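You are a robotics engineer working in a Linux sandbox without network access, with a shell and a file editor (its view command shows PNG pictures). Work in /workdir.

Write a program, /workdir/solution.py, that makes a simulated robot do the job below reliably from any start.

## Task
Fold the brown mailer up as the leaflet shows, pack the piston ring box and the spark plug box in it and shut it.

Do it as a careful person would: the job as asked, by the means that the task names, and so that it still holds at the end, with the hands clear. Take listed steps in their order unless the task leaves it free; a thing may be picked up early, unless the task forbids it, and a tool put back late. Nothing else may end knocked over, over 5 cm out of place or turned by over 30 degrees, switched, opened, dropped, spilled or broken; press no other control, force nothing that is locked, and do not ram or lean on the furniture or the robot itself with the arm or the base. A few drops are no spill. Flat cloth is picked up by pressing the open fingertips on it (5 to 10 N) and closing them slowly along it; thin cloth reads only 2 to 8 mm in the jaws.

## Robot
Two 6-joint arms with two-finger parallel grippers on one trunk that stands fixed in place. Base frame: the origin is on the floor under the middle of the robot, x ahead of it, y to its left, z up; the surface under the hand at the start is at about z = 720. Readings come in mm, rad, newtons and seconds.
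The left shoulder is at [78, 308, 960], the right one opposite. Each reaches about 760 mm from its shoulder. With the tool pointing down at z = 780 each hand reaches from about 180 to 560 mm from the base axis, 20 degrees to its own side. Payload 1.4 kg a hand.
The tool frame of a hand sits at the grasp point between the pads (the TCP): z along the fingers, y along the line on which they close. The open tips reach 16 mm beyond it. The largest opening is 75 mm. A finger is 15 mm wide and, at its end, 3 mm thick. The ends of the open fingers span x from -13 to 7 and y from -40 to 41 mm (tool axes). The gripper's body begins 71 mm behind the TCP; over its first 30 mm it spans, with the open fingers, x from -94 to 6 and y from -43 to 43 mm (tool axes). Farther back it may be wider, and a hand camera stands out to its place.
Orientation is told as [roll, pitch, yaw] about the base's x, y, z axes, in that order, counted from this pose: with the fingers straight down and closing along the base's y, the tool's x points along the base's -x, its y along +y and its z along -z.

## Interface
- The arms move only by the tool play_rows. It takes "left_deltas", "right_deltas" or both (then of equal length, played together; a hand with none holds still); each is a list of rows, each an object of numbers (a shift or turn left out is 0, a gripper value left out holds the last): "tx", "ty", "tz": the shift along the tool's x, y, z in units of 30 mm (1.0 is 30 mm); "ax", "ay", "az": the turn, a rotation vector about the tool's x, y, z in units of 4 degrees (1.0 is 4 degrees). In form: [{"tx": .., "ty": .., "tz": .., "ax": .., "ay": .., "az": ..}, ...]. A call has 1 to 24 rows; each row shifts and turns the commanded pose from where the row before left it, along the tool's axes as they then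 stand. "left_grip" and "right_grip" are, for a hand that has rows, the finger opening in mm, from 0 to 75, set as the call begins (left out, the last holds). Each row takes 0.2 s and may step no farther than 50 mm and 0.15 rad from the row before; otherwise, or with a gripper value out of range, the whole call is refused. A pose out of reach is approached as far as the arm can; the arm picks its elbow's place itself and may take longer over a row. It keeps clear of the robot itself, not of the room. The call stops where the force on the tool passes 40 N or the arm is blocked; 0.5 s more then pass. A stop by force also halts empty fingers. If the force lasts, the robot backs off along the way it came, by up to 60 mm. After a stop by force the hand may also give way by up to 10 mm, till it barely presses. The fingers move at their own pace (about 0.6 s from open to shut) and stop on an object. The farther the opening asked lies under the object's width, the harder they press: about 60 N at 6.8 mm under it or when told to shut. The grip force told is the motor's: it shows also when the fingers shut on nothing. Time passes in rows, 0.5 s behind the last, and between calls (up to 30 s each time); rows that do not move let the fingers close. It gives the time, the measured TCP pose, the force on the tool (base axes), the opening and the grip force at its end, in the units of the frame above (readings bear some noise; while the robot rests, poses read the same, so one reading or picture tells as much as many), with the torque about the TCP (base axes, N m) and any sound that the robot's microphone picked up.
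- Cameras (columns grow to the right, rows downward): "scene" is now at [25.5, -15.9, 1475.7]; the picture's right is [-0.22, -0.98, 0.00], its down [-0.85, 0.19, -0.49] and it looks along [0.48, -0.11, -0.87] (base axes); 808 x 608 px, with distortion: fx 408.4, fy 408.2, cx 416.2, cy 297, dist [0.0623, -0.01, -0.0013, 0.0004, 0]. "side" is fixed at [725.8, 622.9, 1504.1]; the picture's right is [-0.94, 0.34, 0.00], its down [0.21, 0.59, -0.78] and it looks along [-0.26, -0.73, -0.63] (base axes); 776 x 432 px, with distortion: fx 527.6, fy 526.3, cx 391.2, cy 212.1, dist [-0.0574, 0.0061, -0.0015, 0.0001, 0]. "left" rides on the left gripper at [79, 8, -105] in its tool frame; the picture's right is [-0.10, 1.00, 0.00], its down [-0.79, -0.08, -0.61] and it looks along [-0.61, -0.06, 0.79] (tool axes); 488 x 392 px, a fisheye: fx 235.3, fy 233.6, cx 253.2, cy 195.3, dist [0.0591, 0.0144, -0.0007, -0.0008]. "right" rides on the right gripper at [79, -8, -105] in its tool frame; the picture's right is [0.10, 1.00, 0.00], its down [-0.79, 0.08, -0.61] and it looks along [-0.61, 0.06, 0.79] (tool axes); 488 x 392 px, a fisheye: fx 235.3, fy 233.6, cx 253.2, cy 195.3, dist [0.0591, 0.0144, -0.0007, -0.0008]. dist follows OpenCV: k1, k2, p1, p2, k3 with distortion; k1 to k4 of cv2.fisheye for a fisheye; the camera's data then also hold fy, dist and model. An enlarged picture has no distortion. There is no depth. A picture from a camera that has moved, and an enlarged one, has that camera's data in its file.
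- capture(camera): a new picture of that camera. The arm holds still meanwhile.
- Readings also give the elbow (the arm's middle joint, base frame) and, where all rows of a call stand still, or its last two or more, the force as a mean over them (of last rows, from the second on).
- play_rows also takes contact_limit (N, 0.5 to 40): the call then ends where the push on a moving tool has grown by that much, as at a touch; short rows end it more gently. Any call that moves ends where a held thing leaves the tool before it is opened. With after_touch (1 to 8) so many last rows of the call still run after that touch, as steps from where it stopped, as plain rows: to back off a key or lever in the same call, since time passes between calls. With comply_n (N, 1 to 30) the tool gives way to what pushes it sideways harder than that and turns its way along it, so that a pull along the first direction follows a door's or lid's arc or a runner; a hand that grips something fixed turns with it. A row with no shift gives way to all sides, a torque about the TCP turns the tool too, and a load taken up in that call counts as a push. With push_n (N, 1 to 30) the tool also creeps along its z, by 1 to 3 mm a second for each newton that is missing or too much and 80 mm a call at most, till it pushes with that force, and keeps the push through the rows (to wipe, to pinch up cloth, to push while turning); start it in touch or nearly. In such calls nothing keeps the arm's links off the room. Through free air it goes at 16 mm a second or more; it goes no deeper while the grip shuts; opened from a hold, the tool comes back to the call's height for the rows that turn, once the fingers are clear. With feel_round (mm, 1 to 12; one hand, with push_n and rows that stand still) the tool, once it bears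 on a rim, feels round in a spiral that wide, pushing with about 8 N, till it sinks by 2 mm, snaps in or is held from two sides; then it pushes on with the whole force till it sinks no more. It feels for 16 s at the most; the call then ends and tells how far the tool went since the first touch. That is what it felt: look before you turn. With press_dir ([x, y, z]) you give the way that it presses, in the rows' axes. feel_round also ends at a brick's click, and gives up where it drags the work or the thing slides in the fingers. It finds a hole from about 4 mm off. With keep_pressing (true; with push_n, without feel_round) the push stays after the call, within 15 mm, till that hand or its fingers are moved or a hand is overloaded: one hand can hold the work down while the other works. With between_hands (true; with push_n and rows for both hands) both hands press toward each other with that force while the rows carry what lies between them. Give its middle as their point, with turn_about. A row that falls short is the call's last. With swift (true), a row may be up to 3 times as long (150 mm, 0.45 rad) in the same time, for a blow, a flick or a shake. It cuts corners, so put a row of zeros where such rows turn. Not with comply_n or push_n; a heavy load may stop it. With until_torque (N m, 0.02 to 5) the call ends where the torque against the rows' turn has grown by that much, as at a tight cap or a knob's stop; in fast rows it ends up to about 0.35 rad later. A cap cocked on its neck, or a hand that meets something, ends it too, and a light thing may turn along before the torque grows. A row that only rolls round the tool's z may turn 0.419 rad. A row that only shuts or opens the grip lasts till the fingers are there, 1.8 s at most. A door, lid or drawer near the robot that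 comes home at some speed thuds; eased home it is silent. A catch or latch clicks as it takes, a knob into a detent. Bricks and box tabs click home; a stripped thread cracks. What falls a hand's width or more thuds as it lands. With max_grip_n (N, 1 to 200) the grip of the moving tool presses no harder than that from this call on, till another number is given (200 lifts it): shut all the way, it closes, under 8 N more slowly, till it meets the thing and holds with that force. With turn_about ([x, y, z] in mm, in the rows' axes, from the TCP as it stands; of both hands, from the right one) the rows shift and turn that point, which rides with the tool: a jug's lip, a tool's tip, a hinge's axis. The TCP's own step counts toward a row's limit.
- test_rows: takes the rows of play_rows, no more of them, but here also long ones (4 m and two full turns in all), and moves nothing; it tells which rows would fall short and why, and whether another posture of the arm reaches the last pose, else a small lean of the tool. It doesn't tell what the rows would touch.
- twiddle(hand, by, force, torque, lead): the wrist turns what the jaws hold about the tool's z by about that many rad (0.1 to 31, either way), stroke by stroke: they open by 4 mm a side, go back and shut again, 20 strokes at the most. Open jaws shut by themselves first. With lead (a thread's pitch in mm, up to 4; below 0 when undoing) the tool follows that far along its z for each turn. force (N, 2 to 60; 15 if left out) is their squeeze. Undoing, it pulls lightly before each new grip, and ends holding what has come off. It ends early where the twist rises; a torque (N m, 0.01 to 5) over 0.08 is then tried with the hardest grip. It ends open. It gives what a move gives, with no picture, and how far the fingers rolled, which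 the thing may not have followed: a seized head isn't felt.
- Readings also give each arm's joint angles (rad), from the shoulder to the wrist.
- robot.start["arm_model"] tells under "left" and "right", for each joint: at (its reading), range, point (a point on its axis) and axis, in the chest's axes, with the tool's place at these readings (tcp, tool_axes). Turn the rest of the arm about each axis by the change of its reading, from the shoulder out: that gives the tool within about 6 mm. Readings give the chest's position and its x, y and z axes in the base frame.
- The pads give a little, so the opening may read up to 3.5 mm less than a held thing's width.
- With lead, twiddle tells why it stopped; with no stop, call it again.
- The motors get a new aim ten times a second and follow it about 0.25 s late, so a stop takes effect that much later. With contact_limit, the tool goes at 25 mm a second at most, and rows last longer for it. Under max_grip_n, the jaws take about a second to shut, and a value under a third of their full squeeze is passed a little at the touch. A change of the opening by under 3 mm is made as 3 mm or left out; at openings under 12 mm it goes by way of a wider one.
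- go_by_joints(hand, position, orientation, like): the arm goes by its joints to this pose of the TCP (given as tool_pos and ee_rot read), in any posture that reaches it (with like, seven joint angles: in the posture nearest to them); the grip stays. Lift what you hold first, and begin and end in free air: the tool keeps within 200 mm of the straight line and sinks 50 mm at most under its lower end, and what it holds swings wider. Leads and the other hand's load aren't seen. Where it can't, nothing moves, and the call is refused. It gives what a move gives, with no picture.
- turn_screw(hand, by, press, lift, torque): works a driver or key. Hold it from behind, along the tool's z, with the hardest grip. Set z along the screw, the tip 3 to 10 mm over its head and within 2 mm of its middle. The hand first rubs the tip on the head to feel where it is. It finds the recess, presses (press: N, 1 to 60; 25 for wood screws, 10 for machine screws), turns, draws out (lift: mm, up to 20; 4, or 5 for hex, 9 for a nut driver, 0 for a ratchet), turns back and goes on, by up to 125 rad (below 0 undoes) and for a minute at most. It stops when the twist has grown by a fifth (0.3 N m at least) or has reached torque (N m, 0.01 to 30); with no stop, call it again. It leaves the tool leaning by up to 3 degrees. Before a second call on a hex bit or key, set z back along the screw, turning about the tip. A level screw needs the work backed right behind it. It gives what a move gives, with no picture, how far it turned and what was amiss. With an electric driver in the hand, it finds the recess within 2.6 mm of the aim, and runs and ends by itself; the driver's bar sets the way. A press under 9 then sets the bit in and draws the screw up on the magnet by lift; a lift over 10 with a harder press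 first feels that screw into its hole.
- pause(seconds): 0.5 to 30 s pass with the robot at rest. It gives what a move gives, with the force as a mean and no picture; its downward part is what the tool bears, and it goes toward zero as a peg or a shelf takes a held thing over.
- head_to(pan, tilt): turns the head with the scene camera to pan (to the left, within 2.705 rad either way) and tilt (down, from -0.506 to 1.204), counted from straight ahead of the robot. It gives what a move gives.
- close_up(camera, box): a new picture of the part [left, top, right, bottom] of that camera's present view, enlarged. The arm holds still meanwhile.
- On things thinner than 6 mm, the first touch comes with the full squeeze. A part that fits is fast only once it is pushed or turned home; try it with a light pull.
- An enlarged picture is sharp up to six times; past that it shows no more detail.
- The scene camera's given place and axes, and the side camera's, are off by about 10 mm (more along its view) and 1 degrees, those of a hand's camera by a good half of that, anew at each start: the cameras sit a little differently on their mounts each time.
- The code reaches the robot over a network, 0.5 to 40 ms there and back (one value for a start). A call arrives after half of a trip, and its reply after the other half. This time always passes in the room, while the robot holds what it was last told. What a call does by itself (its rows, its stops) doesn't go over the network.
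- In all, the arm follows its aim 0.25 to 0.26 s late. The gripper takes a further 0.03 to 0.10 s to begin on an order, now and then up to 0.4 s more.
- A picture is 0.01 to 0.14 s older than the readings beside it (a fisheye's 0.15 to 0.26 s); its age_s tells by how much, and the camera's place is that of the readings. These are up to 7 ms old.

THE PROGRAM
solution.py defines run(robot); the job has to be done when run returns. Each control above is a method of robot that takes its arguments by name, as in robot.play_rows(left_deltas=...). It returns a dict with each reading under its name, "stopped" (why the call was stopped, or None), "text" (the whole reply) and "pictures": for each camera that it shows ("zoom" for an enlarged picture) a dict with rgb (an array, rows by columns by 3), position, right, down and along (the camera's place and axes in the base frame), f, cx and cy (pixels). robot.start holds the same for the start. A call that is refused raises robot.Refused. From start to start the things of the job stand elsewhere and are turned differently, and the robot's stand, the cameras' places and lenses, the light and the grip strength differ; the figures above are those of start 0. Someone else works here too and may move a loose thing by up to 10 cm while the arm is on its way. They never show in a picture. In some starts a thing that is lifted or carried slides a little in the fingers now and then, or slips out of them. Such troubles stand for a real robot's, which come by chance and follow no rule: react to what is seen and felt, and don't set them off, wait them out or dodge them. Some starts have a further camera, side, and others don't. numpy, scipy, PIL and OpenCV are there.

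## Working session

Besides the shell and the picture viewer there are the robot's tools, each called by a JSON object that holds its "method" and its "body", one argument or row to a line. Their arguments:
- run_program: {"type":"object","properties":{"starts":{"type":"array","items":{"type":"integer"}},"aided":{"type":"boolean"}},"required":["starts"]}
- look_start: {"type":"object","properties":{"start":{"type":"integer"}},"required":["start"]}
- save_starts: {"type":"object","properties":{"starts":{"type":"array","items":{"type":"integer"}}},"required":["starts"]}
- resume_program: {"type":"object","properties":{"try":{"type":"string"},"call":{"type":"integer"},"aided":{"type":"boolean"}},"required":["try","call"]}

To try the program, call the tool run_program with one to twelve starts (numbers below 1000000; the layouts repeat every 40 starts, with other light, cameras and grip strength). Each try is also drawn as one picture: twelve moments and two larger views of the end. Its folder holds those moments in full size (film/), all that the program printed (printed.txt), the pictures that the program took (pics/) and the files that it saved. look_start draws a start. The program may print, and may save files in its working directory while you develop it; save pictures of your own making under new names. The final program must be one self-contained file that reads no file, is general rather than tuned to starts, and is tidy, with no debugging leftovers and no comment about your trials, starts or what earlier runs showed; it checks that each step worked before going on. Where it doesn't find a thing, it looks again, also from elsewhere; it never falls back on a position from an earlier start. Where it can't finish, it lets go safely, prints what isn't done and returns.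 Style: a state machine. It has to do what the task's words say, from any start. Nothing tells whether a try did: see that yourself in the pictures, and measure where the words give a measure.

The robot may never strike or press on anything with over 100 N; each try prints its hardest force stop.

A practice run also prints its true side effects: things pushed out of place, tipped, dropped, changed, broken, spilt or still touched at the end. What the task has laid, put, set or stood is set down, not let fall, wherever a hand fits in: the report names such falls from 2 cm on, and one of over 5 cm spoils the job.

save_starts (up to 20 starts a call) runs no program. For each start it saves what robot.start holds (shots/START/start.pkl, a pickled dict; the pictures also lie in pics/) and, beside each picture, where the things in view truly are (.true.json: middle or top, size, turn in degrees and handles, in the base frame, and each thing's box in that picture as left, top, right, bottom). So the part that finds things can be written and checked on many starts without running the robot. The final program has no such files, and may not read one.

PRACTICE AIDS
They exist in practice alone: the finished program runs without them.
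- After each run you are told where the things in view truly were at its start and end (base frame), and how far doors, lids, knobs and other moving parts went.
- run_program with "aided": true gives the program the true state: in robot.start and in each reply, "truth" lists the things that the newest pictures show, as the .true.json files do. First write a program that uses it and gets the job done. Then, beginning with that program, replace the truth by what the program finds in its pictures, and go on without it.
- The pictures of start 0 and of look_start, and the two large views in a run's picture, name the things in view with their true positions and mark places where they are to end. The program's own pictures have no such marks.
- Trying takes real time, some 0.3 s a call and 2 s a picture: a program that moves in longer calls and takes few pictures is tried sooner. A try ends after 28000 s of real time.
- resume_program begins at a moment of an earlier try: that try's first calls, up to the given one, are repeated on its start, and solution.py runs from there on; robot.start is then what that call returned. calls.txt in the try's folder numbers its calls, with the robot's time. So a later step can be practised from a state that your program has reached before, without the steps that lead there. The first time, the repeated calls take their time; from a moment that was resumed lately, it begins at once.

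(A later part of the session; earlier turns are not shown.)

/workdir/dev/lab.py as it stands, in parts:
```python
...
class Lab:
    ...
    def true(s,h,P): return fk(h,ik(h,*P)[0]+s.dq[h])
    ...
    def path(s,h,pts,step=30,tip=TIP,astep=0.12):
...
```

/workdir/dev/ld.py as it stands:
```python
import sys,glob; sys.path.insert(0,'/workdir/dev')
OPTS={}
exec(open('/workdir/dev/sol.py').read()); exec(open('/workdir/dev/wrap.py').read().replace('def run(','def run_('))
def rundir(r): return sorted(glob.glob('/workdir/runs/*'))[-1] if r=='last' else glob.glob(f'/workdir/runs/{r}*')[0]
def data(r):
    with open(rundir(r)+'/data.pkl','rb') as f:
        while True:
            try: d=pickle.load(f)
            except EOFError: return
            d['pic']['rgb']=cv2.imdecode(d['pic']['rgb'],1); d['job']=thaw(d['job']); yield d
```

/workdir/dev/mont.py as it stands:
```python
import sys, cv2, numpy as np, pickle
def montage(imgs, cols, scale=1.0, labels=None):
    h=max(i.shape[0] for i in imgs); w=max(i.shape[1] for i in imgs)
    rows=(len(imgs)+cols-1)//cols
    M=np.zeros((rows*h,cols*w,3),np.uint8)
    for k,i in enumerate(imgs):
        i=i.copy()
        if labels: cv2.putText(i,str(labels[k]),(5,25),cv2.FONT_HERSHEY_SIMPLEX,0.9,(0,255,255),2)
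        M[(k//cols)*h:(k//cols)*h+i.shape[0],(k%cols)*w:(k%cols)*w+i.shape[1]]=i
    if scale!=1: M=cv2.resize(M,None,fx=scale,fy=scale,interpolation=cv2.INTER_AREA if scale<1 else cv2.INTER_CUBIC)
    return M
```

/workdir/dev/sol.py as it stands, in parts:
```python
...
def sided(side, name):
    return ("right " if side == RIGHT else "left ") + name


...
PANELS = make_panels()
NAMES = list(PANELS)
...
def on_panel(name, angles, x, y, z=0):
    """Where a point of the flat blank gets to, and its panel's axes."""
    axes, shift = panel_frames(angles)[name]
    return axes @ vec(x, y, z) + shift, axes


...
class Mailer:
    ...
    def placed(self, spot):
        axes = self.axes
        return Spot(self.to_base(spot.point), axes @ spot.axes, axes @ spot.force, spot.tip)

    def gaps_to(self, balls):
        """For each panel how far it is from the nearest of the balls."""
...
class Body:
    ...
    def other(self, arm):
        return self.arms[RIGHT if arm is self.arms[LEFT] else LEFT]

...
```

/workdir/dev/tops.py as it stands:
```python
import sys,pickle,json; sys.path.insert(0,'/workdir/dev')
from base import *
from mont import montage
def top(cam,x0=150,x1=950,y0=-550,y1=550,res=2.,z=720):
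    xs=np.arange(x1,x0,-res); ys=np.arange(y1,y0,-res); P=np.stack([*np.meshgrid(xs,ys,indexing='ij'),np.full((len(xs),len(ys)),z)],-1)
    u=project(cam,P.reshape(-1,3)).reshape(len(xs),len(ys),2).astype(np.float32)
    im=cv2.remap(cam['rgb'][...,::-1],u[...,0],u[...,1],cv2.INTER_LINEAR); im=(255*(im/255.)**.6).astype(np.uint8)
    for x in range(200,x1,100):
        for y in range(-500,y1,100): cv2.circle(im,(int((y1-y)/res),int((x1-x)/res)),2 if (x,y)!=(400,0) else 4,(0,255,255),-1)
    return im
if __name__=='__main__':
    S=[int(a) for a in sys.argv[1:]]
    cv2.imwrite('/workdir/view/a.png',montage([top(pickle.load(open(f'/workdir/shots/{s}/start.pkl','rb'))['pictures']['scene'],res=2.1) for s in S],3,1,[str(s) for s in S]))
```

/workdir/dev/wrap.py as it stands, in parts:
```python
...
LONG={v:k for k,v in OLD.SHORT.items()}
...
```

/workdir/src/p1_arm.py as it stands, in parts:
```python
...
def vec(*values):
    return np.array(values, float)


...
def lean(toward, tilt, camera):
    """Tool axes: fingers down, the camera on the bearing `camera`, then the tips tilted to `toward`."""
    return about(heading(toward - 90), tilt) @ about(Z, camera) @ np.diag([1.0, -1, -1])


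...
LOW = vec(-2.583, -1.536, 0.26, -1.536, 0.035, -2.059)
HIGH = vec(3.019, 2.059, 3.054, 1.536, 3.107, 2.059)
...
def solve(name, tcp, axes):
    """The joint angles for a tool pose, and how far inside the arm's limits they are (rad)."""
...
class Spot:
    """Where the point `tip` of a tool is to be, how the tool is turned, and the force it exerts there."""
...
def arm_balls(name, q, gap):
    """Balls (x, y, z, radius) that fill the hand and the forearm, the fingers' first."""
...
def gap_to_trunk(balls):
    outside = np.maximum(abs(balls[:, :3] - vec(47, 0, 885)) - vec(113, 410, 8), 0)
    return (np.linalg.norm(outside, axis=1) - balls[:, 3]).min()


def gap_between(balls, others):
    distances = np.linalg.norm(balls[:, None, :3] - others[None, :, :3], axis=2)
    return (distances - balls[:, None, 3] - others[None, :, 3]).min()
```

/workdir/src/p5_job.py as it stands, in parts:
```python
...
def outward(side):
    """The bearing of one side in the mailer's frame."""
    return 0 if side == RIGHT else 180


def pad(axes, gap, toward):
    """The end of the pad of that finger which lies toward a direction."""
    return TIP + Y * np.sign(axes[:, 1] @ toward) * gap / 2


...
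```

View /workdir/view/a.png

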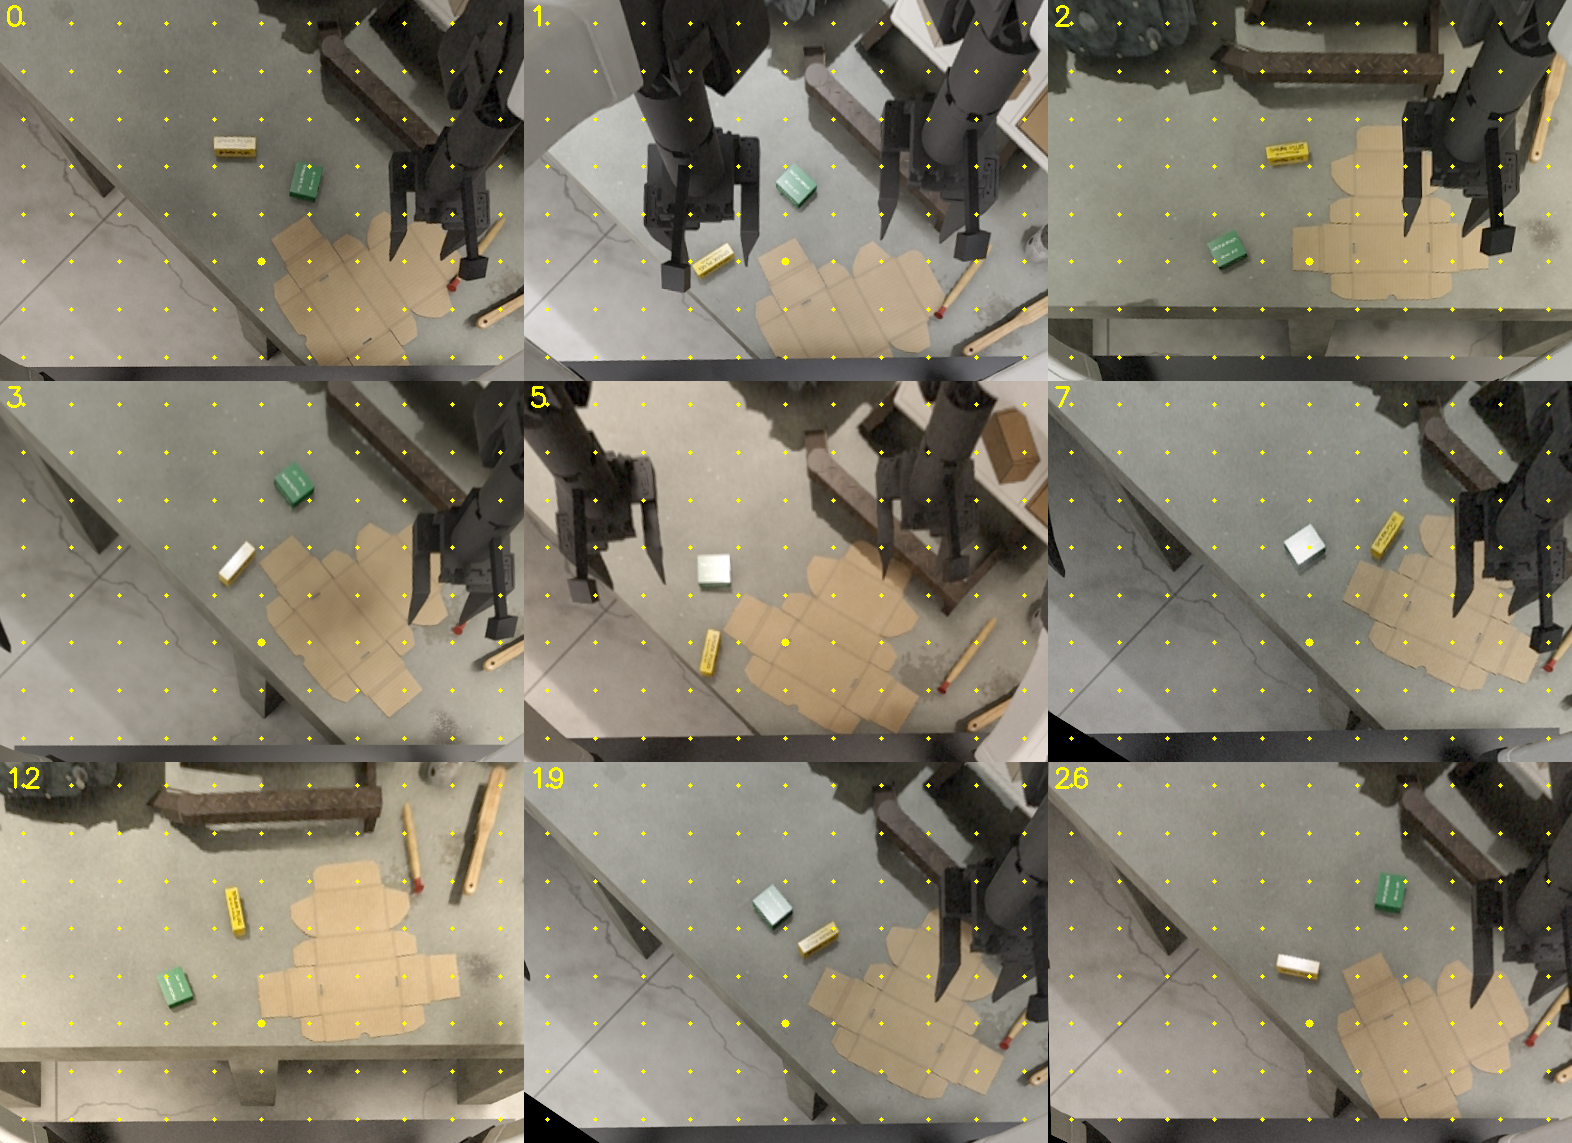

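```bash
cd /workdir
cat > dev/chk.py <<'EOF'
from ld import *
POSES=[Mailer(vec(385,29,720),-110),Mailer(vec(388,-60,720),-110),Mailer(vec(400,0,720),-90),Mailer(vec(450,0,720),-90),Mailer(vec(400,-50,720),-125)]
def ang(**k): return {**dict.fromkeys(NAMES[1:],0.),**{LONG[a]:v for a,v in k.items()}}
def chk(tag,side,spot,gap,angles=None,other=None,poses=POSES):
    name='left' if side<0 else 'right'; out=[]
    for m in poses:
        s=m.placed(spot); q,mg=solve(name,s.tcp,s.axes); b=arm_balls(name,q,gap); lim=np.r_[q-LOW,HIGH-q]; j=lim.argmin()%6+1 if lim.min()<=mg+1e-9 else 'r'
        t=f"{mg:5.2f}({j}) t{gap_to_trunk(b):4.0f}"
        if other:
            on='left' if side>0 else 'right'; so=m.placed(other[0]); t+=f" o{gap_between(b,arm_balls(on,solve(on,so.tcp,so.axes)[0],other[1])):4.0f}"
        out.append(t)
    m=replace(poses[0],angles=angles or ang()); s=m.placed(spot); b=arm_balls(name,solve(name,s.tcp,s.axes)[0],gap)
    g=m.gaps_to(np.delete(b,[0,9],0)); near=' '.join(f"{OLD.SHORT.get(k,k)}:{v:.0f}" for k,v in sorted(g.items(),key=lambda kv:kv[1])[:3])
    print(f"{tag:16s}",' | '.join(out),'||',near,'z',f"{(b[18:,2]-b[18:,3]).min()-720:.0f}")
EOF
cat > /tmp/a.py <<'EOF'
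import sys; sys.path.insert(0,'/workdir/dev')
from chk import *
pin=(Spot(vec(-35,5,3),lean(90,35,270)),75)
chk('pinL',-1,*pin,ang(B=94))
chk('pinR',1,Spot(vec(35,5,3),lean(90,35,270)),75,ang(B=85,F=90))
ax=lean(180,10,270); chk('earlift',1,Spot(vec(133,75,0),ax,tip=pad(ax,40,X)),40,other=pin)
chk('earpush',1,Spot(vec(72,75,33),lean(180,30,270)),0,ang(rbe=105),other=pin)
for B in (0,30,60,94):
    p,_=on_panel('right back ear',ang(B=B,rbe=90),100,85); chk(f'steer{B}',1,Spot(p,lean(90,-15+B*60/94,270)),3,ang(B=B,rbe=90),other=pin)
pinR=(Spot(vec(35,5,3),lean(180,25,0)),60)
chk('pinR out',1,*pinR,ang(B=77,F=107,rbe=80))
for cam in (0,180):
    ax=lean(90,10,cam); chk(f'Flift{cam}',-1,Spot(vec(-30,-114,0),ax,tip=pad(ax,40,-Y)),40,ang(B=77),other=pinR)
    chk(f'Fpush{cam}',-1,Spot(vec(-30,-90,10),lean(90,30,cam)),0,ang(B=77,F=25),other=pinR)
    chk(f'Fpush{cam}',-1,Spot(vec(-30,-40,45),lean(90,30,cam)),0,ang(B=77,F=107),other=pinR)
chk(f'Fpush270',-1,Spot(vec(-30,-90,10),lean(90,30,270)),0,ang(B=77,F=25),other=pinR)
chk(f'Fpush270',-1,Spot(vec(-30,-40,45),lean(90,30,270)),0,ang(B=77,F=107),other=pinR)
EOF
python3 /tmp/a.py
```

```text
pinL              0.87(3) t 114 |  1.04(r) t 123 |  1.06(3) t 119 |  0.98(r) t 160 |  1.03(r) t 144 || lw:2 lid:2 floor:8 z 48
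pinR              0.88(6) t 104 |  0.91(3) t 106 |  1.06(3) t 119 |  0.98(r) t 160 |  0.72(6) t 119 || F:4 rfe:5 floor:8 z 48
earlift           0.83(r) t 155 o  73 |  0.95(r) t 157 o  73 |  0.34(r) t 207 o  73 |  0.02(r) t 172 o  73 |  1.06(3) t 137 o  73 || rbe:9 B:17 ro:21 z 76
earpush           1.02(r) t 153 o  70 |  1.07(5) t 156 o  70 |  0.43(r) t 217 o  70 |  0.10(r) t 188 o  70 |  0.92(3) t 135 o  70 || rbe:-0 B:36 ro:44 z 84
steer0            0.12(r) t 181 o  65 |  0.27(r) t 205 o  65 | -0.30(r) t 142 o  46 | -0.61(r) t 145 o  38 |  0.50(r) t 205 o  65 || rbe:-6 B:24 lid:29 z 74
steer30           0.56(r) t 159 o  34 |  0.78(r) t 162 o  34 |  0.27(r) t 204 o  34 | -0.03(r) t 154 o  34 |  0.88(4) t 156 o  34 || rbe:-6 B:23 lid:26 z 113
steer60           0.96(r) t 109 o  13 |  1.00(3) t 112 o  13 |  0.88(r) t 150 o  13 |  0.60(r) t 200 o  13 |  0.98(6) t 112 o  13 || rbe:-6 lid:15 rw:15 z 113
steer94           0.81(5) t  95 o  -1 |  0.67(3) t  95 o  -2 |  0.84(3) t 114 o   0 |  1.02(3) t 155 o   5 |  0.77(5) t 101 o   4 || lid:-8 rw:-8 rbe:-6 z 54
pinR out          1.06(r) t 156 |  0.95(3) t 159 |  0.91(r) t 195 |  0.62(r) t 210 |  0.95(3) t 151 || F:-13 lid:3 B:4 z 72
Flift0            0.24(6) t  75 o  26 |  0.03(6) t  78 o  26 | -0.32(6) t  81 o  26 | -0.21(6) t 130 o  26 |  0.44(6) t  93 o  26 || F:9 floor:25 lfe:39 z 76
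Fpush0            0.22(6) t  34 o  52 |  0.00(6) t  42 o  52 | -0.40(6) t  20 o  52 | -0.26(6) t  66 o  52 |  0.44(6) t  67 o  52 || F:-9 lfe:23 floor:43 z 61
Fpush0            0.27(6) t  83 o  14 |  0.08(6) t  86 o  14 | -0.26(6) t  79 o  14 | -0.16(6) t 123 o  14 |  0.44(6) t 100 o  14 || F:5 lfe:34 floor:48 z 96
Flift180          0.84(3) t  68 o  12 |  1.02(r) t  71 o  12 |  1.06(r) t  81 o  12 |  0.87(r) t 130 o  12 |  0.77(6) t  95 o  12 || F:9 floor:25 lfe:49 z 76
Fpush180          0.54(3) t  12 o  45 |  0.90(3) t  15 o  45 |  0.98(3) t  20 o  45 |  1.08(3) t  69 o  45 |  0.73(3) t  42 o  45 || F:-9 floor:43 lfe:46 z 61
Fpush180          0.72(3) t  68 o  -4 |  1.09(3) t  70 o  -4 |  1.09(3) t  79 o  -4 |  1.00(r) t 126 o  -4 |  0.75(6) t  94 o  -4 || F:5 lfe:48 floor:48 z 96
Fpush270          0.57(3) t  58 o   0 |  0.90(3) t  59 o   0 |  0.87(3) t  55 o   0 |  1.01(3) t  78 o   0 |  0.85(3) t  87 o   0 || F:-6 lfe:41 floor:43 z 68
Fpush270          0.79(3) t  63 o  -9 |  1.12(3) t  66 o  -9 |  1.03(3) t  56 o  -9 |  1.04(r) t 102 o  -9 |  1.10(3) t 105 o  -9 || F:4 lfe:43 floor:51 z 103
```

```bash
cd /workdir; cat >> dev/chk.py <<'EOF'
def balls_in(side,spot,gap,m):
    name='left' if side<0 else 'right'; s=m.placed(spot); q,mg=solve(name,s.tcp,s.axes); return arm_balls(name,q,gap),mg
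def best_pin(side,work,states,gap=75,xs=range(-60,61,15),ys=range(-30,31,15),bonus=lambda x,y:0,poses=POSES,top=5,tilts=(0,20,35),cap=25):
    "work: [(spot,gap)] of the other arm; states: angle dicts"
    WB=[np.vstack([balls_in(-side,s,g,m)[0] for s,g in work]) for m in poses]; res=[]
    for cam,tilt,d in product(range(180,361,15),tilts,(0,-45,45,-90,90)):
        if tilt==0 and d: continue
        if d and gap>10: continue
        ax=lean(cam+180+d,tilt,cam)
        for x,y in product(xs,ys):
            sp=Spot(vec(x,y,3),ax); ends=sp.point+np.outer([1,-1],ax[:,1]*gap/2)
            if (abs(ends[:,:2])>[76,43]).any(): continue
            b,_=balls_in(side,sp,gap,poses[0]); pg=min(min(v for k,v in replace(poses[0],angles=a).gaps_to(b).items() if k!='floor' and a.get(k,0)+a.get(PANELS[k].parent,0)+a.get(PANELS[PANELS[k].parent].parent,0)>5) for a in states)
            if pg<3: continue
            og=99; mg=9
            for m,w in zip(poses,WB):
                b,g=balls_in(side,sp,gap,m); og=min(og,gap_between(b,w),gap_to_trunk(b)); mg=min(mg,g)
            res.append((min(pg*1.5,og*0.8,mg*100,cap)+bonus(x,y)-tilt/100,(x,y),cam,tilt,d,round(pg),round(og),round(mg,2)))
    for r in sorted(res,reverse=True)[:top]: print('   ',round(r[0],1),*r[1:])
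EOF
cat > /tmp/a.py <<'EOF'
import sys; sys.path.insert(0,'/workdir/dev')
from chk import *
W=[]
for B in (0,30,60,94):
    p,_=on_panel('right back ear',ang(B=B,rbe=90),106,82); W.append((Spot(p,lean(90,B*54/94,270)),3)); chk(f'steer{B}',1,*W[-1],ang(B=B,rbe=90))
W.append((Spot(vec(72,75,33),lean(180,30,270)),0))
for gap in (75,50): best_pin(-1,W,[ang(B=94,rbe=90)],gap=gap,bonus=lambda x,y:y/10+x/30)
for cam,x in ((180,-35),(270,-35),(225,-35),(200,-45)):
  print(cam)
  W=[(Spot(vec(x,-90,10),lean(90,30,cam)),0),(Spot(vec(x,-40,45),lean(90,30,cam)),0)]
  ax=lean(90,10,180); W.append((Spot(vec(x,-114,0),ax,tip=pad(ax,40,-Y)),40))
  best_pin(1,W,[ang(B=77,F=107,rbe=80)],gap=50,bonus=lambda x,y:-y/10-x/10,top=3)
EOF
time python3 /tmp/a.py
```

```text
steer0            0.44(r) t 178 |  0.64(r) t 181 |  0.11(r) t 183 | -0.20(r) t 149 |  0.79(r) t 172 || rbe:-6 B:32 lid:39 z 104
steer30           0.82(r) t 130 |  1.10(r) t 133 |  0.65(r) t 173 |  0.36(r) t 214 |  1.05(6) t 130 || rbe:-6 B:31 lid:36 z 115
steer60           1.01(5) t  98 |  0.83(3) t 101 |  1.07(3) t 135 |  0.93(r) t 183 |  0.90(6) t 103 || rbe:-6 B:29 lid:33 z 87
steer94           0.64(5) t  62 |  0.58(3) t  58 |  0.70(3) t  71 |  0.87(3) t 113 |  0.60(5) t  71 || rbe:-6 lid:15 rw:15 z 27
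    -0.4 (-30, -15) 255 35 0 10 3 0.77
    -1.4 (-30, 0) 270 35 0 7 0 0.86
    -3.4 (-30, -30) 255 35 0 25 1 0.7
    -8.3 (-30, -15) 270 35 0 22 -7 0.79
    -8.6 (-30, -30) 270 20 0 9 -6 0.79
    16.0 (-45, -15) 255 35 0 13 27 0.75
    15.7 (-45, -30) 240 35 0 21 26 0.7
    14.6 (-45, -30) 255 35 0 28 24 0.68
    8.1 (-45, 0) 270 35 0 7 14 0.83
    7.4 (-30, -15) 255 35 0 13 13 0.77
180
    -13.0 (-45, 0) 270 20 0 6 -22 0.3
    -13.3 (-15, 0) 270 20 0 6 -18 0.44
    -17.7 (15, 0) 270 20 0 6 -20 0.57
270
    -24.0 (30, 0) 270 20 0 6 -26 0.64
    -29.3 (15, 0) 270 20 0 6 -35 0.57
    -31.3 (-45, 0) 270 20 0 6 -44 0.3
225
    -18.7 (-30, 0) 270 20 0 6 -27 0.37
    -19.5 (-45, 0) 270 20 0 6 -30 0.3
    -23.2 (-15, 0) 270 20 0 6 -31 0.44
200
    -13.8 (-30, 0) 270 20 0 6 -21 0.37
    -17.4 (-45, 0) 270 20 0 6 -27 0.3
    -19.7 (0, 0) 270 20 0 6 -24 0.51
real	0m11.919s
user	0m12.080s
sys	0m0.040s
```

```bash
cd /workdir; cat > /tmp/a.py <<'EOF'
import sys; sys.path.insert(0,'/workdir/dev')
from chk import *
for cam,x in ((180,-35),(270,-35),(200,-45)):
  print('B first, F cam',cam)
  W=[(Spot(vec(x,-90,10),lean(90,30,cam)),0),(Spot(vec(x,-40,45),lean(90,30,cam)),0)]
  ax=lean(90,10,180); W.append((Spot(vec(x,-114,0),ax,tip=pad(ax,40,-Y)),40))
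  best_pin(1,W,[ang(B=77,F=107,rbe=80)],gap=20,bonus=lambda x,y:-y/10-x/10,top=2,tilts=(20,35,45))
  print('F first')
  best_pin(1,W,[ang(F=107)],gap=50,bonus=lambda x,y:-y/10-x/10,top=2)
W=[]
for B in (0,30,60,94):
    p,_=on_panel('right back ear',ang(B=B,rbe=90),106,82); W.append((Spot(p,lean(90,B*54/94,270)),3)); chk(f'steer{B}',1,*W[-1],ang(B=B,rbe=90,F=90))
W.append((Spot(vec(72,75,33),lean(180,30,270)),0))
for gap in (50,30): best_pin(-1,W,[ang(B=94,rbe=90,F=90)],gap=gap,bonus=lambda x,y:y/10+x/30,top=3)
EOF
time python3 /tmp/a.py
```

```text
B first, F cam 180
    11.9 (-15, 15) 360 20 0 9 15 0.31
    11.4 (-30, 15) 360 20 0 9 13 0.25
F first
    12.3 (45, 30) 300 20 0 17 25 0.58
    9.0 (30, 30) 300 20 0 17 19 0.52
B first, F cam 270
    4.6 (0, 15) 360 45 0 4 8 0.73
    3.2 (30, 15) 360 35 0 5 13 0.68
F first
    7.9 (45, 0) 300 0 0 9 15 0.15
    3.7 (60, 15) 330 0 0 9 14 0.15
B first, F cam 200
    7.6 (-30, 15) 360 45 0 4 8 0.65
    6.3 (-45, 15) 360 20 0 9 4 0.2
F first
    7.5 (45, 0) 300 0 0 9 15 0.15
    6.1 (60, 15) 330 0 0 9 18 0.15
steer0            0.44(r) t 178 |  0.64(r) t 181 |  0.11(r) t 183 | -0.20(r) t 149 |  0.79(r) t 172 || rbe:-6 B:32 lid:39 z 104
steer30           0.82(r) t 130 |  1.10(r) t 133 |  0.65(r) t 173 |  0.36(r) t 214 |  1.05(6) t 130 || rbe:-6 B:31 lid:36 z 115
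steer60           1.01(5) t  98 |  0.83(3) t 101 |  1.07(3) t 135 |  0.93(r) t 183 |  0.90(6) t 103 || rbe:-6 B:29 lid:33 z 87
steer94           0.64(5) t  62 |  0.58(3) t  58 |  0.70(3) t  71 |  0.87(3) t 113 |  0.60(5) t  71 || rbe:-6 F:12 rfe:14 z 27
real	0m22.341s
user	0m22.495s
sys	0m0.044s
```

```bash
cd /workdir; cat > /tmp/a.py <<'EOF'
import sys; sys.path.insert(0,'/workdir/dev')
from chk import *
POSES[3]=Mailer(vec(420,0,720),-105)
pinR=(Spot(vec(-15,35,3),lean(180,35,0)),30)
chk('pinR',1,*pinR,ang(F=107))
ax=lean(90,10,180); chk(f'Flift',-1,Spot(vec(-30,-114,0),ax,tip=pad(ax,40,-Y)),40,other=pinR)
chk(f'Flift',-1,Spot(vec(-30,-95,38),ax,tip=pad(ax,40,-Y)),40,ang(F=40),other=pinR)
chk(f'Fpush',-1,Spot(vec(-30,-115,10),lean(90,25,180)),0,ang(F=25),other=pinR)
chk(f'Fpush',-1,Spot(vec(-30,-40,45),lean(90,25,180)),0,ang(F=107),other=pinR)
pinL=(Spot(vec(-20,50,3),lean(0,30,180)),40); chk('pinL',-1,*pinL,ang(F=90))
ax=lean(180,10,270); chk('earlift',1,Spot(vec(133,75,0),ax,tip=pad(ax,40,X)),40,other=pinL)
chk('earpush',1,Spot(vec(72,75,33),lean(180,30,270)),0,ang(rbe=105),other=pinL)
pinL=(Spot(vec(-35,-5,3),lean(0,30,180)),10); chk('pinL',-1,*pinL,ang(F=90,B=94))
for B in (0,30,60,94):
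    p,_=on_panel('right back ear',ang(B=B,rbe=90),106,82); chk(f'steer{B}',1,Spot(p,lean(90,10+B*42/94,270)),3,ang(B=B,rbe=90,F=90),other=pinL)
for x in (-45,-35):
  pinL=(Spot(vec(x,0,3),lean(0,25,180)),10); chk('pinL',-1,*pinL,ang(F=90,B=77,lfe=90,lbe=90,lo=90,lt=90,li=90))
  pinR=(Spot(vec(-x,0,3),lean(180,25,0)),10); chk('pinR',1,*pinR,ang(F=90,B=77,rfe=90,rbe=90))
for side,pin in ((1,pinL),(-1,pinR)):
  for nm,sy in (('front ear',-1),('back ear',1)):
    for a in (0,50,108):
        A=ang(F=90,B=77); A[sided(side,nm)]=a; p,ax=on_panel(sided(side,nm),A,side*116,sy*82,-7)
        chk(f'{nm}{a}',side,Spot(p,lean(outward(-side),50,270)),0,A,other=pin)
EOF
time python3 /tmp/a.py
```

```text
pinR              0.92(r) t 174 |  1.07(3) t 179 |  0.73(r) t 197 |  0.78(r) t 197 |  1.04(3) t 169 || floor:8 B:8 F:26 z 48
Flift             0.84(3) t  68 o  44 |  1.02(r) t  71 o  41 |  1.06(r) t  81 o  48 |  1.09(3) t 101 o  40 |  0.77(6) t  95 o  47 || F:9 floor:25 lfe:49 z 76
Flift             0.93(3) t  80 o  17 |  0.90(r) t  83 o  12 |  0.96(4) t 104 o  16 |  1.04(4) t 115 o  11 |  0.76(6) t  98 o  23 || F:7 lfe:49 floor:52 z 114
Fpush             0.53(3) t   6 o 100 |  0.89(3) t   9 o 100 |  0.97(3) t  13 o 100 |  0.77(3) t  35 o 100 |  0.71(3) t  40 o 100 || F:7 lfe:49 rfe:59 z 68
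Fpush             0.80(3) t  82 o  27 |  1.07(r) t  85 o  23 |  1.09(r) t  95 o  27 |  1.04(6) t 114 o  23 |  0.75(6) t 107 o  27 || F:4 lfe:48 floor:49 z 103
pinL              0.57(r) t 210 |  0.26(r) t 178 |  0.68(r) t 208 |  0.34(r) t 197 |  0.03(r) t 140 || floor:9 B:9 lid:32 z 61
earlift           0.83(r) t 155 o  59 |  0.95(r) t 157 o  59 |  0.34(r) t 207 o  59 |  0.55(r) t 201 o  59 |  1.06(3) t 137 o  59 || rbe:9 B:17 ro:21 z 76
earpush           1.02(r) t 153 o  57 |  1.07(5) t 156 o  57 |  0.43(r) t 217 o  57 |  0.70(r) t 200 o  57 |  0.92(3) t 135 o  57 || rbe:-0 B:36 ro:44 z 84
pinL              0.65(6) t 183 |  0.64(r) t 186 |  1.05(r) t 186 |  0.72(r) t 209 |  0.39(r) t 193 || tf:-26 lid:-8 lw:-2 z 61
steer0            0.63(r) t 158 o  50 |  0.87(r) t 161 o  50 |  0.38(r) t 203 o  50 |  0.45(r) t 200 o  50 |  0.97(r) t 154 o  50 || rbe:-6 B:32 lid:40 z 104
steer30           0.92(r) t 122 o  34 |  1.04(3) t 125 o  34 |  0.81(r) t 164 o  34 |  0.82(r) t 162 o  34 |  1.01(6) t 124 o  34 || rbe:-6 B:31 lid:37 z 110
steer60           0.97(5) t  99 o  31 |  0.80(3) t 102 o  31 |  1.03(3) t 135 o  31 |  1.05(5) t 135 o  31 |  0.89(6) t 104 o  31 || rbe:-6 B:29 lid:33 z 81
steer94           0.68(5) t  67 o  29 |  0.60(3) t  65 o  29 |  0.72(3) t  79 o  29 |  0.79(5) t  93 o  29 |  0.64(5) t  76 o  29 || rbe:-6 lid:11 rw:11 z 32
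pinL              0.66(6) t 188 |  0.59(r) t 191 |  0.97(r) t 192 |  0.67(r) t 210 |  0.35(r) t 192 || lt:-1 li:-1 lo:4 z 72
pinR              1.12(3) t 149 |  0.90(3) t 152 |  0.97(r) t 192 |  1.01(r) t 188 |  0.90(3) t 142 || rbe:7 rfe:7 floor:9 z 72
pinL              0.68(6) t 184 |  0.57(r) t 187 |  0.94(r) t 192 |  0.65(r) t 208 |  0.36(r) t 190 || li:6 lt:6 floor:9 z 72
pinR              1.08(r) t 152 |  0.93(3) t 155 |  0.94(r) t 192 |  0.96(r) t 189 |  0.94(3) t 147 || floor:9 rbe:14 rfe:14 z 72
front ear0        0.38(3) t  30 o 120 |  0.38(3) t  32 o 120 |  0.67(5) t  94 o 120 |  0.61(3) t  64 o 120 |  0.16(3) t   2 o 120 || rfe:-5 ro:32 rt:35 z 55
front ear50       0.50(3) t  48 o 109 |  0.51(3) t  50 o 109 |  0.68(5) t 120 o 109 |  0.74(3) t  90 o 109 |  0.26(3) t  26 o 109 || rfe:5 rw:29 ro:32 z 55
front ear108      0.62(3) t  66 o  82 |  0.59(3) t  68 o  82 |  0.69(5) t 132 o  82 |  0.80(5) t 109 o  82 |  0.38(3) t  50 o  82 || rw:-2 rfe:10 rbe:18 z 55
back ear0         0.80(5) t 124 o 124 |  0.70(5) t 127 o 124 |  0.60(r) t 211 o 124 |  0.72(5) t 175 o 124 |  0.58(3) t  92 o 124 || rbe:-2 rw:25 ro:32 z 53
back ear50        0.75(3) t 100 o 109 |  0.71(5) t 102 o 109 |  0.67(5) t 183 o 109 |  0.74(5) t 149 o 109 |  0.48(3) t  72 o 109 || rbe:7 rw:16 B:35 z 59
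back ear108       0.76(3) t  97 o  79 |  0.75(5) t 100 o  79 |  0.69(5) t 170 o  79 |  0.78(5) t 144 o  79 |  0.50(3) t  77 o  79 || rw:-6 rbe:9 B:20 z 62
front ear0        0.62(4) t 160 o 120 |  0.67(5) t 163 o 120 |  0.67(5) t  94 o 120 |  0.67(5) t 172 o 120 |  0.07(r) t 173 o 120 || lfe:-5 lo:32 lt:35 z 55
front ear50       0.57(r) t 183 o 109 |  0.54(r) t 186 o 109 |  0.68(5) t 120 o 109 |  0.52(r) t 197 o 109 | -0.10(4) t 143 o 108 || lfe:5 lw:29 lo:32 z 55
front ear108      0.57(r) t 185 o  82 |  0.50(r) t 188 o  82 |  0.69(5) t 132 o  82 |  0.50(r) t 202 o  82 | -0.07(r) t 138 o  81 || lw:-2 lfe:10 lbe:18 z 55
back ear0        -0.04(r) t 153 o 124 | -0.09(r) t 144 o 121 |  0.60(r) t 211 o 124 | -0.10(r) t 152 o 120 | -0.67(r) t 141 o  92 || lbe:-3 lw:25 lo:32 z 53
back ear50        0.16(r) t 190 o 109 |  0.10(r) t 177 o 109 |  0.67(5) t 183 o 109 |  0.09(r) t 183 o 109 | -0.48(r) t 142 o  90 || lbe:7 lw:16 B:35 z 59
back ear108       0.31(r) t 203 o  79 |  0.23(r) t 188 o  79 |  0.69(5) t 170 o  79 |  0.23(r) t 195 o  79 | -0.33(r) t 138 o  69 || lw:-6 lbe:9 B:20 z 62
real	0m1.066s
user	0m1.066s
sys	0m0.088s
```

```bash
cd /workdir; python3 - <<'EOF'
import json,glob,collections
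names=collections.Counter()
for s in range(30):
    T={}
    for f in glob.glob(f'shots/{s}/pics/*.true.json'):
        for t in json.load(open(f))['things']: T[t['name']]=t
    for k in T: names[k]+=1
    if s in(0,2,5,26):
        for k,t in T.items():
            if 'mailer ' not in k: print(s,k,t.get('centre'),t.get('size'),t.get('yaw'))
print([(k,v) for k,v in names.items() if 'mailer ' not in k])
EOF
python3 - <<'EOF'
import sys; sys.path.insert(0,'/workdir/dev')
import cv2,numpy as np
from mont import montage
I=[cv2.imread(f'/workdir/shots/{s}/pics/000_side.png') for s in (5,2)]+[cv2.imread('/workdir/shots/2/pics/000_scene.png')[:330,200:800],cv2.imread('/workdir/runs/028_start5/v999_side.jpg')]
I=[cv2.resize((255*(i/255.)**.6).astype(np.uint8),(776,432)) for i in I if i is not None]
cv2.imwrite('/workdir/view/a.png',montage(I,2))
EOF
```

```text
0 brown mailer [309.0, -171.0, 721.0] [171.0, 101.0, 3.0] -146.0
0 piston ring box [573.0, -90.0, 728.0] [66.0, 55.0, 16.0] -14.0
0 spark plug box [645.0, 56.0, 730.0] [85.0, 24.0, 20.0] -91.0
2 brown mailer [426.0, -179.0, 721.0] [171.0, 101.0, 3.0] -89.0
2 piston ring box [416.0, 168.0, 728.0] [66.0, 55.0, 16.0] -63.0
2 spark plug box [618.0, 41.0, 730.0] [85.0, 24.0, 20.0] -83.0
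5 brown mailer [341.0, -71.0, 721.0] [171.0, 101.0, 3.0] -121.0
5 piston ring box [530.0, 145.0, 728.0] [66.0, 55.0, 16.0] -90.0
5 spark plug box [362.0, 154.0, 730.0] [85.0, 24.0, 20.0] 167.0
5 lapping stick [350.0, -370.0, 729.0] [21.0, 21.0, 180.0] -127.0
26 brown mailer [335.0, -203.0, 721.0] [171.0, 101.0, 3.0] -154.0
26 piston ring box [662.0, -171.0, 728.0] [66.0, 55.0, 16.0] -10.0
26 spark plug box [506.0, 18.0, 730.0] [85.0, 24.0, 20.0] 79.0
[('brown mailer', 30), ('piston ring box', 30), ('spark plug box', 30), ('lapping stick', 6), ('spark plug', 1), ('wire brush', 1), ('piston', 1), ('leaflet', 1)]
```

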